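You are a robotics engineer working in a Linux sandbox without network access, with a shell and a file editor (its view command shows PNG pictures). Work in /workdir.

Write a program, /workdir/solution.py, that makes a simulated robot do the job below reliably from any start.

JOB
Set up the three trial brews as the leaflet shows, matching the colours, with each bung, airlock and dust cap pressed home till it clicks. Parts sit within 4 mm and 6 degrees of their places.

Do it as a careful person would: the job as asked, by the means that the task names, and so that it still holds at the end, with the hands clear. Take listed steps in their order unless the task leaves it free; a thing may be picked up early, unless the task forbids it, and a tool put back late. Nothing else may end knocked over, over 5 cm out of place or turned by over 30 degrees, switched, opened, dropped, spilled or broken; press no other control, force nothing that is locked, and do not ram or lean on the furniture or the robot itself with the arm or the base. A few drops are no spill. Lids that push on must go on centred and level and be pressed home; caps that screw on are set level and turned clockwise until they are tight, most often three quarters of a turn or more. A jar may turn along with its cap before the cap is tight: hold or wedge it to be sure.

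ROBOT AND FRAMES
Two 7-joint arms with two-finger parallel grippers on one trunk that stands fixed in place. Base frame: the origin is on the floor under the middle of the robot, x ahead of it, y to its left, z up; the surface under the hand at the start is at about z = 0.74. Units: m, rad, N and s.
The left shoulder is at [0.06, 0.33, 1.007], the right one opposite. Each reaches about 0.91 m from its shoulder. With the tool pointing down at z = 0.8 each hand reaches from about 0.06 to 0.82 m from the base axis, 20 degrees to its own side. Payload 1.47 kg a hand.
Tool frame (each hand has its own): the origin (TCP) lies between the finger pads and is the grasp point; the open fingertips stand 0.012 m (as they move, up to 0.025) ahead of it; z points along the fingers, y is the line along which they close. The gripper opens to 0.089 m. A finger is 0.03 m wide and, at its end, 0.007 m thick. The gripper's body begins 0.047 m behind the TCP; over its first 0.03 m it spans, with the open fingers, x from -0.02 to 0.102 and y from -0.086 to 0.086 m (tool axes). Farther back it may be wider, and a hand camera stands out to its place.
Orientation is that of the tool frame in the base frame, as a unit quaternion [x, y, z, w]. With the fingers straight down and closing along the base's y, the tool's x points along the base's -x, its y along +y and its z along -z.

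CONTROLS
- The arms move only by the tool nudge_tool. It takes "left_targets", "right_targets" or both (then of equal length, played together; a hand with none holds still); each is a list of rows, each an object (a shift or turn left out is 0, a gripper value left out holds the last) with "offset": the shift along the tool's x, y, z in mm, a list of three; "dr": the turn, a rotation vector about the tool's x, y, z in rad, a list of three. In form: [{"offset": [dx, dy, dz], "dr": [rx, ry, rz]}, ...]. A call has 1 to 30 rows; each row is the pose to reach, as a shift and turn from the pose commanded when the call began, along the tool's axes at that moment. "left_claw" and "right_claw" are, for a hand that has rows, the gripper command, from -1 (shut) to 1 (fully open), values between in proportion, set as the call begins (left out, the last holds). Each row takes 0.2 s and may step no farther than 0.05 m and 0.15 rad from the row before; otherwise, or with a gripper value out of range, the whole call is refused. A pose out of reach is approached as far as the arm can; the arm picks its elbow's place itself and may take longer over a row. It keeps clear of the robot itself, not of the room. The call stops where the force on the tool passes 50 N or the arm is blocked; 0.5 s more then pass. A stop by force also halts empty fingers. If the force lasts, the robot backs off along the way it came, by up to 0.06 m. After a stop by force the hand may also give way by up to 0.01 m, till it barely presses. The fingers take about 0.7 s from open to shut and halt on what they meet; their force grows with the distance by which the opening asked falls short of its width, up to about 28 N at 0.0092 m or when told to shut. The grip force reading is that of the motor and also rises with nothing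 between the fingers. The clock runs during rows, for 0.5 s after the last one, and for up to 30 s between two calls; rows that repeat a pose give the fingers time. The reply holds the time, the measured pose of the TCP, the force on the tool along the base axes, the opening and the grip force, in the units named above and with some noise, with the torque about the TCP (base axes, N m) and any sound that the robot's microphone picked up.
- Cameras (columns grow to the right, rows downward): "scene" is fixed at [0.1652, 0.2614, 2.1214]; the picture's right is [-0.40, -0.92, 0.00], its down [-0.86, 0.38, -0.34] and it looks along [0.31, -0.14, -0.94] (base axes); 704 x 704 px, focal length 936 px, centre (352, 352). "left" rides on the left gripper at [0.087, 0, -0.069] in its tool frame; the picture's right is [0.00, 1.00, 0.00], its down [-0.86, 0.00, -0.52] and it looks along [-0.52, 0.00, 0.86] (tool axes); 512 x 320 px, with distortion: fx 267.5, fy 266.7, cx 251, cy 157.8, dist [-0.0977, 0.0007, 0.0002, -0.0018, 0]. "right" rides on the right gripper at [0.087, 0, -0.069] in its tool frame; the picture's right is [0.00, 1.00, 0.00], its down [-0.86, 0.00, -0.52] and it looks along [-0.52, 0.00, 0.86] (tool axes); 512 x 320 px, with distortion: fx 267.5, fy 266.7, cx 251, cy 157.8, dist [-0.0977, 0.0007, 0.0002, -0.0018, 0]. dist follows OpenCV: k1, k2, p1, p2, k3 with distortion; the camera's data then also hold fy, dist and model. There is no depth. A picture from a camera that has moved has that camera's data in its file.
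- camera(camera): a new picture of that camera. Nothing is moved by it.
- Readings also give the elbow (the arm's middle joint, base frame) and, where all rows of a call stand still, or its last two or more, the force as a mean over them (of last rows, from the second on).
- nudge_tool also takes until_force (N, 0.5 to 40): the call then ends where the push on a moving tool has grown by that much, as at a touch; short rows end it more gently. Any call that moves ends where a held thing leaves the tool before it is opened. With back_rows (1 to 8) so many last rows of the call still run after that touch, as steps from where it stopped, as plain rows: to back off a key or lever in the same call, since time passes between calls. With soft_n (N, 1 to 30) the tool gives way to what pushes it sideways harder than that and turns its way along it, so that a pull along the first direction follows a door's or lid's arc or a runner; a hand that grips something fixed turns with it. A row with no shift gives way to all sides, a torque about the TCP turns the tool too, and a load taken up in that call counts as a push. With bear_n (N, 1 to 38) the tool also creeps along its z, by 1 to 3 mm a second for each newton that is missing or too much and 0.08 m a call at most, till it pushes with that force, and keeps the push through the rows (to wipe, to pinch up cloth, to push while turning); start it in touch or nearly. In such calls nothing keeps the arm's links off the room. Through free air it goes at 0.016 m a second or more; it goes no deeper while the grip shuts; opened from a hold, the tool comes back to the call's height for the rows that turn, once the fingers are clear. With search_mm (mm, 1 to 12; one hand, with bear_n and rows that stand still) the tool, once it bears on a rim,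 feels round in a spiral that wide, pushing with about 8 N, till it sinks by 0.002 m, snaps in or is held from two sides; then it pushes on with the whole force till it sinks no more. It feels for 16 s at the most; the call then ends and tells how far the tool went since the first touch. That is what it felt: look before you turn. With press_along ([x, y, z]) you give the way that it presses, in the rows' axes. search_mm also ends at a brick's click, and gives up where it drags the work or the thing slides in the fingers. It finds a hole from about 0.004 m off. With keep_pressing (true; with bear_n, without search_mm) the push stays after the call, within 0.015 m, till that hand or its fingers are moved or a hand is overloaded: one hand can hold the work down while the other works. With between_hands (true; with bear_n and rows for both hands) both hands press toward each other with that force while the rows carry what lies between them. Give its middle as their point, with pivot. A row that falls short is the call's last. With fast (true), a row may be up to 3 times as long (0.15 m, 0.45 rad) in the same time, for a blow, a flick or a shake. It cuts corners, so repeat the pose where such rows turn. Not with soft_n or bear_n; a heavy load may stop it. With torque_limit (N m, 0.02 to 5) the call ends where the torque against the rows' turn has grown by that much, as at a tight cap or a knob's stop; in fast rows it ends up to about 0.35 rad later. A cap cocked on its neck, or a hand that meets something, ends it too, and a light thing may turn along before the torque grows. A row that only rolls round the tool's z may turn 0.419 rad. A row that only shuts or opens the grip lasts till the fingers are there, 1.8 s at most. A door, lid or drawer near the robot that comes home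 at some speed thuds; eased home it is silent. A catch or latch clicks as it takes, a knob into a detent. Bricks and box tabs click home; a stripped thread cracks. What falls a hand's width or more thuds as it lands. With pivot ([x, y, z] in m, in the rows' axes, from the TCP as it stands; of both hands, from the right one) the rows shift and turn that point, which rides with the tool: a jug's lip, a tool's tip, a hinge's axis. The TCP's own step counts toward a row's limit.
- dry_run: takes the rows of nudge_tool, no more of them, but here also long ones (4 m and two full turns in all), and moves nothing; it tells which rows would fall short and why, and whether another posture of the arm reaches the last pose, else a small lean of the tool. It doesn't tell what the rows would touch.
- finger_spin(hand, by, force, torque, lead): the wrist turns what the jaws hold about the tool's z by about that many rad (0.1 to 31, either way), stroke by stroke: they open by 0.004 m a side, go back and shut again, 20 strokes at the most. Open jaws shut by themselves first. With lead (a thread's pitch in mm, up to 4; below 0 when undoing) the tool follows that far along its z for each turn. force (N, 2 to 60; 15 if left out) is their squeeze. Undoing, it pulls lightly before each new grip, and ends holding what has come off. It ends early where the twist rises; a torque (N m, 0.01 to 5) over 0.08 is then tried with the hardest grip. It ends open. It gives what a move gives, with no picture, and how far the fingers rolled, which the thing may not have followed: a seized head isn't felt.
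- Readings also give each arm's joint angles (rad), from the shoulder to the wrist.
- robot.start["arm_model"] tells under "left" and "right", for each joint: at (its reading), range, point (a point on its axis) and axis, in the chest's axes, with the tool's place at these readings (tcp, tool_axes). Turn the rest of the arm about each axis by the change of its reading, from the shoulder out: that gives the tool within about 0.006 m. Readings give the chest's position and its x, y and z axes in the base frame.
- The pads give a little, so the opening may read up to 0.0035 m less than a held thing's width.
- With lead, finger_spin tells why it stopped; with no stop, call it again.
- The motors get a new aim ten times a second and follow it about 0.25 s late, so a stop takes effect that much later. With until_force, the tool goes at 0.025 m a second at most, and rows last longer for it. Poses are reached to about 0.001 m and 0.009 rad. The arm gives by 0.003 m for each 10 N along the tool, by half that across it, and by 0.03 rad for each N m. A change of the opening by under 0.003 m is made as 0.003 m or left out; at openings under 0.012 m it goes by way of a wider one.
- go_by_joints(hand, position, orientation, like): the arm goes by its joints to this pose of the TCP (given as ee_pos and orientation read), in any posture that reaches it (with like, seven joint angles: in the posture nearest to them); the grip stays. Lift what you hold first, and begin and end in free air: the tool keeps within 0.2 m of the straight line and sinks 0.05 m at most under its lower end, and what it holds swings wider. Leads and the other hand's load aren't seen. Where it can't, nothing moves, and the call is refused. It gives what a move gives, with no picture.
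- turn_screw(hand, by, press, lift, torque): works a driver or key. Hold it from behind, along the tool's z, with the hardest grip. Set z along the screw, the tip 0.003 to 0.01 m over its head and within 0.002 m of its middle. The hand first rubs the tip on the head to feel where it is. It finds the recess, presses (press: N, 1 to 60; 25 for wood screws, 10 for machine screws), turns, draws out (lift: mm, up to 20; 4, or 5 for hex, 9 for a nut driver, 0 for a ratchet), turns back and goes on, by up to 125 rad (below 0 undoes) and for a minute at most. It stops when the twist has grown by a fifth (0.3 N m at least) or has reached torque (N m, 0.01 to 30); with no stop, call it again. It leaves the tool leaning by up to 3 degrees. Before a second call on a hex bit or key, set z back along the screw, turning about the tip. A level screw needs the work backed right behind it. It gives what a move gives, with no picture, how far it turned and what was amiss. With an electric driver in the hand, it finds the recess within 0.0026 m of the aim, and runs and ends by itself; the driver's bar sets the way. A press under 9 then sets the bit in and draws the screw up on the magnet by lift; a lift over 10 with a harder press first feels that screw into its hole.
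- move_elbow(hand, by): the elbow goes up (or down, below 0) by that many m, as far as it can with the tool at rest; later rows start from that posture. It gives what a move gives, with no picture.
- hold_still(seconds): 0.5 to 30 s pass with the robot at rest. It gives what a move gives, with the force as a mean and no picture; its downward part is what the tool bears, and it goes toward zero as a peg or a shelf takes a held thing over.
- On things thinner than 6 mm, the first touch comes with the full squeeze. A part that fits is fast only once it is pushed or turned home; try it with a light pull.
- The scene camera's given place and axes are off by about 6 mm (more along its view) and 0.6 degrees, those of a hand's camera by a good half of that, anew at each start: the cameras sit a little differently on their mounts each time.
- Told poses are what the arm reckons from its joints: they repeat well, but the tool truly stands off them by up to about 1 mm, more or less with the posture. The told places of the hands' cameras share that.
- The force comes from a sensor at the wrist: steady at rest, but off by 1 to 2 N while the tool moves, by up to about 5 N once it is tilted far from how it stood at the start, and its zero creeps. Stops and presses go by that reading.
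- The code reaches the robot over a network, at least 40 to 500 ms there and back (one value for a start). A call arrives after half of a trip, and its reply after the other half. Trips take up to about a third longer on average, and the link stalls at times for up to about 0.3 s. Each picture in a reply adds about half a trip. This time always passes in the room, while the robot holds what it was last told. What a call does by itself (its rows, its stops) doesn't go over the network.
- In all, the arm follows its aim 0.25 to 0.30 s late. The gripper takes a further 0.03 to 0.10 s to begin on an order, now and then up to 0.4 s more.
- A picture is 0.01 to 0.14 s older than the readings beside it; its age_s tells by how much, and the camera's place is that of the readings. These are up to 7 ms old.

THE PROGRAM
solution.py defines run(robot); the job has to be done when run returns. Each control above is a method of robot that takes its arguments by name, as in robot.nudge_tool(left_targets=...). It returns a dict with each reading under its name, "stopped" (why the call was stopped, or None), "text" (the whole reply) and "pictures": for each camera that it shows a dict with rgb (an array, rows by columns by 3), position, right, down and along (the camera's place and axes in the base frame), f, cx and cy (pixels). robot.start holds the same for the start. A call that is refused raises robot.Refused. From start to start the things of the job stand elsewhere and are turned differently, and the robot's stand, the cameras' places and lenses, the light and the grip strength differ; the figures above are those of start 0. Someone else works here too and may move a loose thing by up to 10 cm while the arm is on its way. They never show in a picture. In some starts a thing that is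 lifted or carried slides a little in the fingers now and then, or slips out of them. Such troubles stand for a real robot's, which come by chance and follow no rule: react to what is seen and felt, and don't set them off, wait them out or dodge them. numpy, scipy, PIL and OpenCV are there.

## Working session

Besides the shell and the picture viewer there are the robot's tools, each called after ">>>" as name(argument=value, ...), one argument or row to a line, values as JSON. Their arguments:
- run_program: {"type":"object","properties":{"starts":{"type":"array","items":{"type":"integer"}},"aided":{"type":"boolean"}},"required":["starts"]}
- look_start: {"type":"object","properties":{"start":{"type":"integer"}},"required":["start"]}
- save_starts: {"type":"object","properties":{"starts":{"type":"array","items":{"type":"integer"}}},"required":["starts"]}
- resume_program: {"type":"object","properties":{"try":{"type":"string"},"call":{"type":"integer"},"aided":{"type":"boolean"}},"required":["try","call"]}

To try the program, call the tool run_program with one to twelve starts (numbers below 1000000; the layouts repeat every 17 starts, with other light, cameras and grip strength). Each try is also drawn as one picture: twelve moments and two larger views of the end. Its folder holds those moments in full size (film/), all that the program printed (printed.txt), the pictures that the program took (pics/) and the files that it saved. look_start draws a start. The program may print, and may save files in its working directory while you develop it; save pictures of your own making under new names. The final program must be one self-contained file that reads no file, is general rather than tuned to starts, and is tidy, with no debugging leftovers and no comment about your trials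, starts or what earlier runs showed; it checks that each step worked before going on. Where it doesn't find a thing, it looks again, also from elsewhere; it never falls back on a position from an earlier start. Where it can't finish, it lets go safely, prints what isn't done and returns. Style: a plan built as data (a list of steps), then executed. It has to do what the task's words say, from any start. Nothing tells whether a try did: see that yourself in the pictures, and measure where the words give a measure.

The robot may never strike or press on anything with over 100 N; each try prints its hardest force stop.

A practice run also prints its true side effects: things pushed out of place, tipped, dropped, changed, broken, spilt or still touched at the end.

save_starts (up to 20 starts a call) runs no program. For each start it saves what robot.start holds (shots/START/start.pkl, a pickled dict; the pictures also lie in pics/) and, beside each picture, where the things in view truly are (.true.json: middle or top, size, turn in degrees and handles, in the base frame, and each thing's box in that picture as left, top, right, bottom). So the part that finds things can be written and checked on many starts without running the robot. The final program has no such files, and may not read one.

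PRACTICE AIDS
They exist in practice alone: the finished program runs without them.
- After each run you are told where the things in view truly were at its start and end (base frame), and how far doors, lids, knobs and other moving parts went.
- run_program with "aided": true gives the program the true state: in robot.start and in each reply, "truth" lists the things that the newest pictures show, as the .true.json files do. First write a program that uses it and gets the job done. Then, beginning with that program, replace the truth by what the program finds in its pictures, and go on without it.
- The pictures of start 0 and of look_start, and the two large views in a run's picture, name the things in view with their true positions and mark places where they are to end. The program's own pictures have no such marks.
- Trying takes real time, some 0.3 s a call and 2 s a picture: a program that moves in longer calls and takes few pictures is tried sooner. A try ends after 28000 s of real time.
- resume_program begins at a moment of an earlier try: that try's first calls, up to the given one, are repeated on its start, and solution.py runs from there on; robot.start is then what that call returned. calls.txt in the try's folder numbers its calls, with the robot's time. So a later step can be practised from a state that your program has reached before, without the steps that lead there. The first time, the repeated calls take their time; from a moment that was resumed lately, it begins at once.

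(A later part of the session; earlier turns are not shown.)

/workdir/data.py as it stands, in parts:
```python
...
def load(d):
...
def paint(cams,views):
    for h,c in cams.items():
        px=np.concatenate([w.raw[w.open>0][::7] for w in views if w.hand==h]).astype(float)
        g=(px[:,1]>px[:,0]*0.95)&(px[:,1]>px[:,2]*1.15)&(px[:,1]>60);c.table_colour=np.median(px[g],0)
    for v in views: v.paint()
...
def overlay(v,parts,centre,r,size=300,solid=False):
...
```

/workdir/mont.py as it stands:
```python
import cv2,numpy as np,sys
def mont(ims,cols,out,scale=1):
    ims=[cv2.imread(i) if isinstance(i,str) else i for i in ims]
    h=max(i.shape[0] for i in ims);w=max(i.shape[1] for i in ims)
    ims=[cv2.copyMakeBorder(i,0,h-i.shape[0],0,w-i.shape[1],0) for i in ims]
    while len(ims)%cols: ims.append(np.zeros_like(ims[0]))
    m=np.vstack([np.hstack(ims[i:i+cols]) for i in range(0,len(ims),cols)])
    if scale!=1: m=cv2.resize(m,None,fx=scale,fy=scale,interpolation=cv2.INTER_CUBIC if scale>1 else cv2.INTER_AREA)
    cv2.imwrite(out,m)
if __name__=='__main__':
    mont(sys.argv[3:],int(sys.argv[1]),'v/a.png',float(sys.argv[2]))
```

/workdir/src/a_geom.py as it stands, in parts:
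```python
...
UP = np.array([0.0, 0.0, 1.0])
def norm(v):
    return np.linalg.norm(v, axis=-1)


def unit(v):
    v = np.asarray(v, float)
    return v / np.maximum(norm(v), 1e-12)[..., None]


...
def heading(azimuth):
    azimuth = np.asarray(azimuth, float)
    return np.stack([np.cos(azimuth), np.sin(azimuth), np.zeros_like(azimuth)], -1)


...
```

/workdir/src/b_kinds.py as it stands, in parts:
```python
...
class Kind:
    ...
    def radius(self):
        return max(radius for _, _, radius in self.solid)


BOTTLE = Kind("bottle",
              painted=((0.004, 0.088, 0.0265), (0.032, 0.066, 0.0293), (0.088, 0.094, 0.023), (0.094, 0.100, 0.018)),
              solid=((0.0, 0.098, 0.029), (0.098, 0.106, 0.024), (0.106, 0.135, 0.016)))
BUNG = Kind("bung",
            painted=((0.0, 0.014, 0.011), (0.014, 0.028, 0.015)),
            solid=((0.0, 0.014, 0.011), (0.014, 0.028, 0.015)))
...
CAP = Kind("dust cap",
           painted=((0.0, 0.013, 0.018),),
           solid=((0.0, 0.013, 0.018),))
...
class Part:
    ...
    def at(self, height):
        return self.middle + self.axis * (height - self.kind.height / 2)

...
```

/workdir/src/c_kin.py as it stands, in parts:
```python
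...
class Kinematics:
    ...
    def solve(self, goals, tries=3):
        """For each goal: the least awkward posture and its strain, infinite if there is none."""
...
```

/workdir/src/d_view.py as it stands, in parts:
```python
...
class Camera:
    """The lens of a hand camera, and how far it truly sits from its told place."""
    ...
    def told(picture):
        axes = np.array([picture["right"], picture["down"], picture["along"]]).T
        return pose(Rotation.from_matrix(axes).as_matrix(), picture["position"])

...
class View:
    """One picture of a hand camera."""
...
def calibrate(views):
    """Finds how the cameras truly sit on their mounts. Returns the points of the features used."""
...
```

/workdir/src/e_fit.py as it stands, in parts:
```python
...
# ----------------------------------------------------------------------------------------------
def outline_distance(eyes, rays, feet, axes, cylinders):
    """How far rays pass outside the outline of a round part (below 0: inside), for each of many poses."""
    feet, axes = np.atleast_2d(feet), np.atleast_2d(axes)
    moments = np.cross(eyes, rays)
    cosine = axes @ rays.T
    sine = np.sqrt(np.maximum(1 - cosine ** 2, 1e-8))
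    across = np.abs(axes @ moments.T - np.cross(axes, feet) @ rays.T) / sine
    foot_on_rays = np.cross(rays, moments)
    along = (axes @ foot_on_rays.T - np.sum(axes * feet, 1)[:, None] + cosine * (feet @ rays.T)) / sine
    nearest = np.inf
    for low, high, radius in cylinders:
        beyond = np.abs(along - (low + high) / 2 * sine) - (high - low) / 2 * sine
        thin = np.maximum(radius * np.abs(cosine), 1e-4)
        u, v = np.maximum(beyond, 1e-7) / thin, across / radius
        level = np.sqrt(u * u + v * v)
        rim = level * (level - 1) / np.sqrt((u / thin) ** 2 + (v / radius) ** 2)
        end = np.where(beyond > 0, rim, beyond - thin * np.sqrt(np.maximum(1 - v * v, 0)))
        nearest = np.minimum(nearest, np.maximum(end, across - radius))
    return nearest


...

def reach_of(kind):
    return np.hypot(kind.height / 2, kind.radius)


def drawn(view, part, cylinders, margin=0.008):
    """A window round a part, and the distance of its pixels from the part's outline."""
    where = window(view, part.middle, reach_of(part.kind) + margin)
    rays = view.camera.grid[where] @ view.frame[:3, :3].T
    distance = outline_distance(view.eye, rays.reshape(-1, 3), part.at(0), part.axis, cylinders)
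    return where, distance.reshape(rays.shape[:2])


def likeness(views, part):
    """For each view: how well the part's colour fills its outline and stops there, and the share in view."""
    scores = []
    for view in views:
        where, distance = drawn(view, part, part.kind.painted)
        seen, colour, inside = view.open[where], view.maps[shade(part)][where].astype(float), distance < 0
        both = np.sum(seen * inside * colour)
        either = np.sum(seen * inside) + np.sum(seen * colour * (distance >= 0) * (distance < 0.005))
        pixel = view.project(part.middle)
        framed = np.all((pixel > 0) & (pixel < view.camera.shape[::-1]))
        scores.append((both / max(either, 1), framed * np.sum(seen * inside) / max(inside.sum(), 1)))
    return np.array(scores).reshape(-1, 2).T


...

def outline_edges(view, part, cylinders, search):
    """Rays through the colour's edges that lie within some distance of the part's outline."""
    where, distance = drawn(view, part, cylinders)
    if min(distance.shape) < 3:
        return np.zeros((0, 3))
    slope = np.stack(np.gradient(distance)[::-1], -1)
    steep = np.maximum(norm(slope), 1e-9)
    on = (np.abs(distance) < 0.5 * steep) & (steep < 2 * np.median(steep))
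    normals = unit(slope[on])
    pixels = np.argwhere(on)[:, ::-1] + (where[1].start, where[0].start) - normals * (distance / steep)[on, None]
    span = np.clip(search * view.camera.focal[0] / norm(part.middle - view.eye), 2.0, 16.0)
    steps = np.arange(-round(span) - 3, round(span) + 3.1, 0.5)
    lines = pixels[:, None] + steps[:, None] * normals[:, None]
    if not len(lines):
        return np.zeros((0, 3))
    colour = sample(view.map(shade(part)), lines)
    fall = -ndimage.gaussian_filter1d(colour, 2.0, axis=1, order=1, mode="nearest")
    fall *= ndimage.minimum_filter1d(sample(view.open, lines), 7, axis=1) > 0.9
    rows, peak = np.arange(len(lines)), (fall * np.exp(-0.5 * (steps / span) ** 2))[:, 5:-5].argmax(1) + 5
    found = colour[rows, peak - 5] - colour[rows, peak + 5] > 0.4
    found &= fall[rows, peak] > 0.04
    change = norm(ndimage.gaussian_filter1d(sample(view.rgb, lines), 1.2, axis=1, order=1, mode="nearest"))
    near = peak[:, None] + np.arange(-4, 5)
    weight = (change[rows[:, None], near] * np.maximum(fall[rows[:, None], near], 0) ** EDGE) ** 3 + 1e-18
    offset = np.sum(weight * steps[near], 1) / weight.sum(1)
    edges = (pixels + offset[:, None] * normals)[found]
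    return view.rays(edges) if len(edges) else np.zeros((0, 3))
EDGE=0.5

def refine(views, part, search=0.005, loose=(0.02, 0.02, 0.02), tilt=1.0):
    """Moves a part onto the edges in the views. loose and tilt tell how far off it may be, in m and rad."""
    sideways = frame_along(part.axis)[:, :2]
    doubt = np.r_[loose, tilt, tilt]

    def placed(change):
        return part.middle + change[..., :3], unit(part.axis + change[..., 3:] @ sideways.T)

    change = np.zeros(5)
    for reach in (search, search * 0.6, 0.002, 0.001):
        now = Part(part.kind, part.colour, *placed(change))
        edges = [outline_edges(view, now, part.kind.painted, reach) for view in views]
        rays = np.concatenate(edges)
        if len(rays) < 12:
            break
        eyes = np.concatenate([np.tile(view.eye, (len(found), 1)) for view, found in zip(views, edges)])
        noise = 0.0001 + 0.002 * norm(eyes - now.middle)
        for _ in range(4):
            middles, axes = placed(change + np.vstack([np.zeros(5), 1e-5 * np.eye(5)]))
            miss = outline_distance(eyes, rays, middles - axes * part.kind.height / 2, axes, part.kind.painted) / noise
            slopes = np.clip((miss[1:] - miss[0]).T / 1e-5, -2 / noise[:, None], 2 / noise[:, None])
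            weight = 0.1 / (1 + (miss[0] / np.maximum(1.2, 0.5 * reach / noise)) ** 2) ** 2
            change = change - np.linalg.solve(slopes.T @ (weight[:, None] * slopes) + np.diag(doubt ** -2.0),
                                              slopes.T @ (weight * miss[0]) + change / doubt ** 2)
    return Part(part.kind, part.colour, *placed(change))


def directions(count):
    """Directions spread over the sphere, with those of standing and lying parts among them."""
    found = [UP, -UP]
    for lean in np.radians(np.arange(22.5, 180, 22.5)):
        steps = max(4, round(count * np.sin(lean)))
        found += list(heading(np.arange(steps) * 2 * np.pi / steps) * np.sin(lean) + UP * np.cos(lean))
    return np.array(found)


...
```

View /workdir/v/a.png

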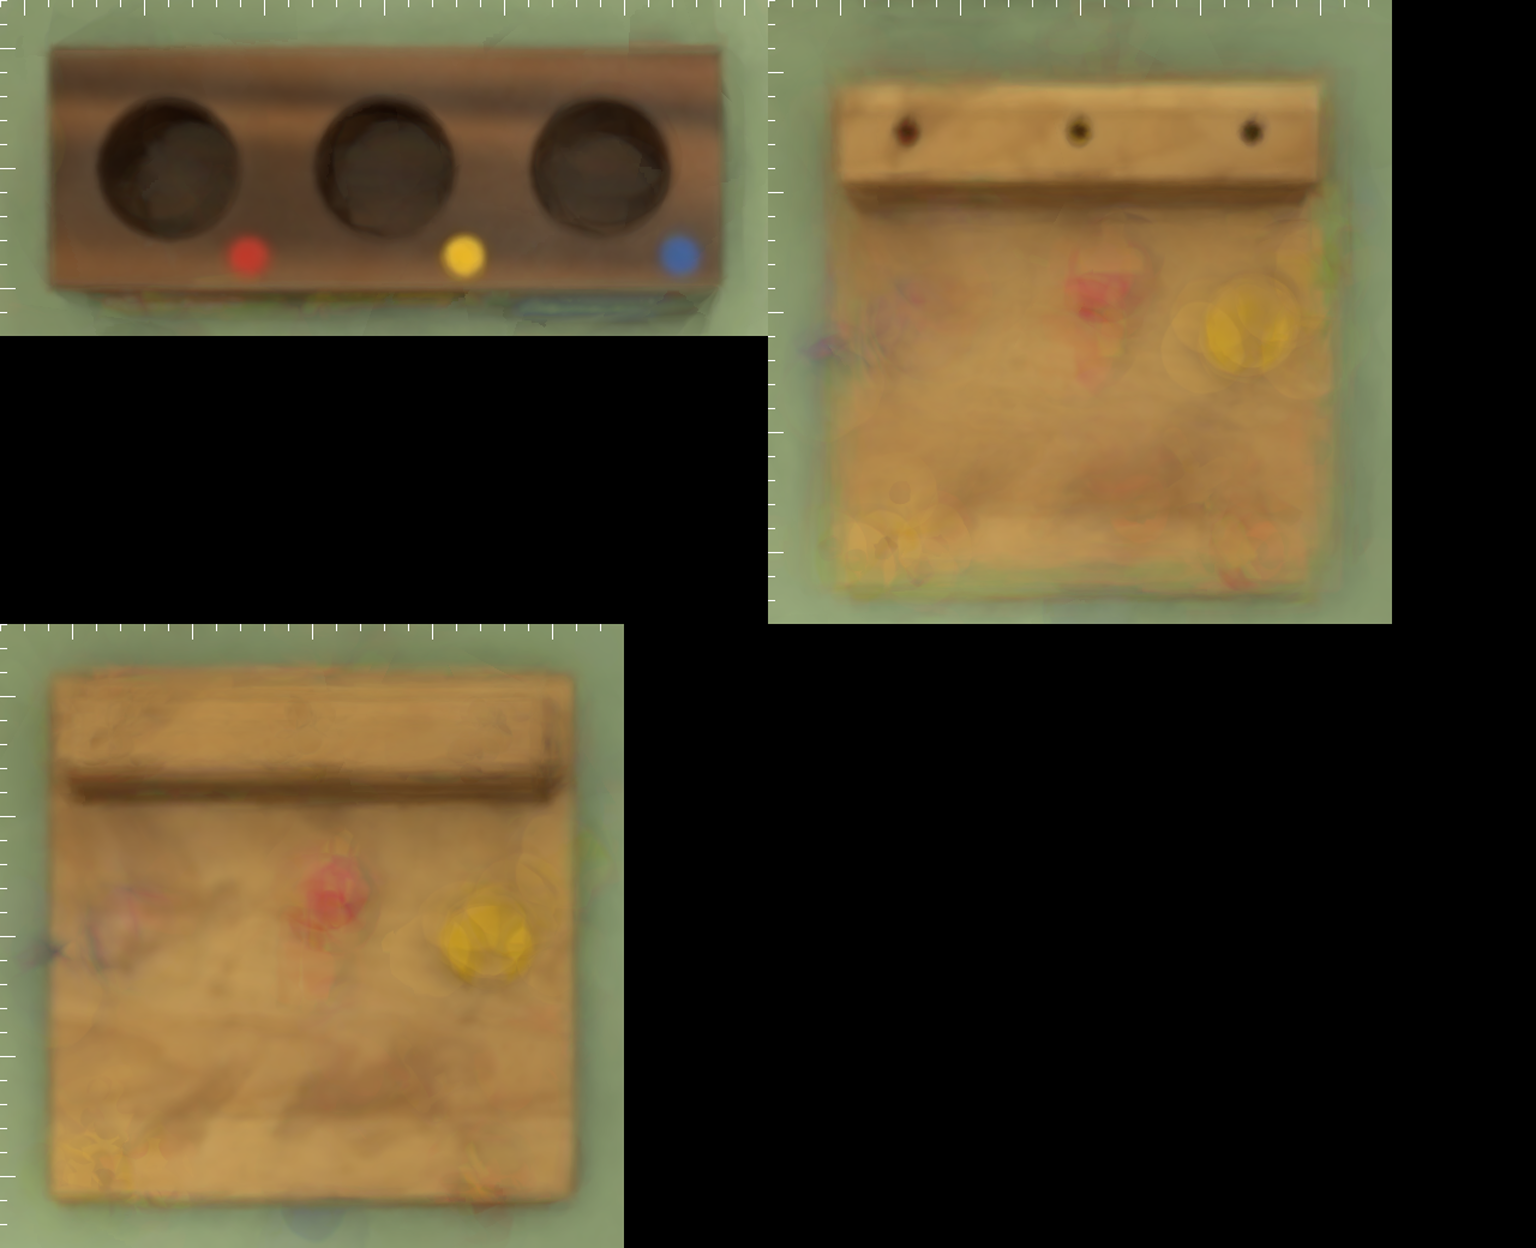

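```bash
cd /workdir
python3 - <<'E'
s=open('src/e_fit.py').read()
a=s.index('def refine(');b=s.index('def directions(')
s=s[:a]+'''
def refine(views, part, freedom=LOOSE, search=0.005):
    """Moves a part onto the edges in the views.

    Each row of freedom is a way that it may be off: a likely shift of its middle and of its axis."""
    def placed(amounts):
        change = amounts @ freedom
        return part.middle + change[..., :3], unit(part.axis + change[..., 3:])

    amounts, probes = np.zeros(len(freedom)), 1e-3 * np.eye(len(freedom) + 1, len(freedom), -1)
    for reach in (search, search * 0.6, 0.002, 0.001):
        now = Part(part.kind, part.colour, *placed(amounts))
        edges = [outline_edges(view, now, reach) for view in views]
        if sum(map(len, edges)) < 12:
            break
        rays = np.concatenate(edges)
        eyes = np.concatenate([np.tile(view.eye, (len(found), 1)) for view, found in zip(views, edges)])
        noise = 0.0001 + 0.002 * norm(eyes - now.middle)
        for _ in range(4):
            middles, axes = placed(amounts + probes)
            miss = outline_distance(eyes, rays, middles - axes * part.kind.height / 2, axes, part.kind.painted) / noise
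            steepest = 2 * (norm(freedom[:, :3]) + part.kind.size * norm(freedom[:, 3:])) / noise[:, None]
            slopes = np.clip((miss[1:] - miss[0]).T / 1e-3, -steepest, steepest)
            weight = 0.1 / (1 + (miss[0] / np.maximum(1.2, 0.5 * reach / noise)) ** 2) ** 2
            amounts = amounts - np.linalg.solve(slopes.T @ (weight[:, None] * slopes) + np.eye(len(freedom)),
                                                slopes.T @ (weight * miss[0]) + amounts)
    return Part(part.kind, part.colour, *placed(amounts))


'''+s[b:]
s=s.replace('EDGE=0.5\n','\n').replace('np.maximum(fall[rows[:, None], near], 0) ** EDGE','np.sqrt(np.maximum(fall[rows[:, None], near], 0))')
s=s.replace('def outline_edges(view, part, cylinders, search):','def outline_edges(view, part, search):').replace('where, distance = drawn(view, part, cylinders)','where, distance = drawn(view, part)')
s=s.replace('def drawn(view, part, cylinders, margin=0.008):','def drawn(view, part):').replace('reach_of(part.kind) + margin','part.kind.size + 0.008').replace('part.at(0), part.axis, cylinders)\n    return where','part.at(0), part.axis, part.kind.painted)\n    return where').replace('drawn(view, part, part.kind.painted)','drawn(view, part)')
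s=s.replace('''def reach_of(kind):
    return np.hypot(kind.height / 2, kind.radius)


''','').replace('reach_of(kind)','kind.size')
s=s.replace('def outline_distance(','''LOOSE = np.diag([0.02, 0.02, 0.02, 0.5, 0.5, 0.5])                  # see refine
UNTURNED, SLIDING = LOOSE[:3], LOOSE[:2]


def outline_distance(''',1).replace('\n\n\n\ndef refine','\n\n\ndef refine')
open('src/e_fit.py','w').write(s)
s=open('src/b_kinds.py').read()
s=s.replace('''        return max(radius for _, _, radius in self.solid)
''','''        return max(radius for _, _, radius in self.solid)

    @property
    def size(self):
        """The radius of a ball round it."""
        return np.hypot(self.height / 2, self.radius)
''')
open('src/b_kinds.py','w').write(s)
E
cat >> data.py <<'E'
def close10():
    cams,views,truth=load('runs/005_start10');calibrate(views);ex=[]
    for n in ('008','009','010','011','012','013'):
        for i,e in enumerate(pickle.load(open(f'runs/{n}_start10/log.pkl','rb'))):
            h=e['hand'];v=View(cams[h],e['pic'],Camera.told(e['pic'])@np.linalg.inv(cams[h].on_tool),e['read'][h+'_finger_gap']);v.hand=h;v.truth=e['truth'];v.name=f'{n}.{i}';v.paint();ex.append(v)
    for v in views: v.paint()
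    return cams,views,ex
E
cat > t.py <<'E'
exec(open('data.py').read())
cams,views,ex=close10();print([c.error for c in cams.values()])
V={v.name:v for v in ex}
AIRLOCK=Kind("airlock",painted=((0.0, 0.046, 0.004), (0.020, 0.032, 0.015), (0.044, 0.066, 0.008)),solid=((0.0, 0.020, 0.004), (0.020, 0.072, 0.015)))
a=heading(np.radians(50))
L=[('008.4',BUNG,'yellow',[0.571,-0.367,0.764],UP),('008.6',BUNG,'yellow',[0.554,-0.097,0.91],UP),('008.0',BOTTLE,'yellow',[0.553,0.119,0.8175],UP),('008.3',BOTTLE,'yellow',[0.554,-0.097,0.8215],UP),
('009.0',AIRLOCK,'yellow',[0.703,-0.41,0.788],UP),('009.2',AIRLOCK,'yellow',[0.556,-0.096,0.947],UP),('013.2',AIRLOCK,'red',[0.455,-0.41,0.755],a),('013.3',AIRLOCK,'red',[0.455,-0.41,0.755],a),
('013.4',AIRLOCK,'red',[0.489,-0.034,1.01],UP),('010.2',CAP,'yellow',[0.556,-0.096,0.971],UP),('010.0',CAP,'red',[0.639,-0.356,0.7565],UP),('010.11',BOTTLE,'red',[0.704,0.166,0.8175],UP)]
ims=[]
for n,k,c,p,ax in L:
    P=Part(k,c,np.array(p),ax);v=V[n];ims.append(overlay(v,[P],P.middle,k.size*1.15,380,True))
mont(ims,4,'v/a.png')
E
python3 t.py
```

```text
[array([ 0.0031, -0.0006,  0.0017, -0.0039, -0.0031, -0.0002]), array([ 0.0014,  0.0025,  0.004 , -0.0062,  0.0013, -0.0013])]
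```

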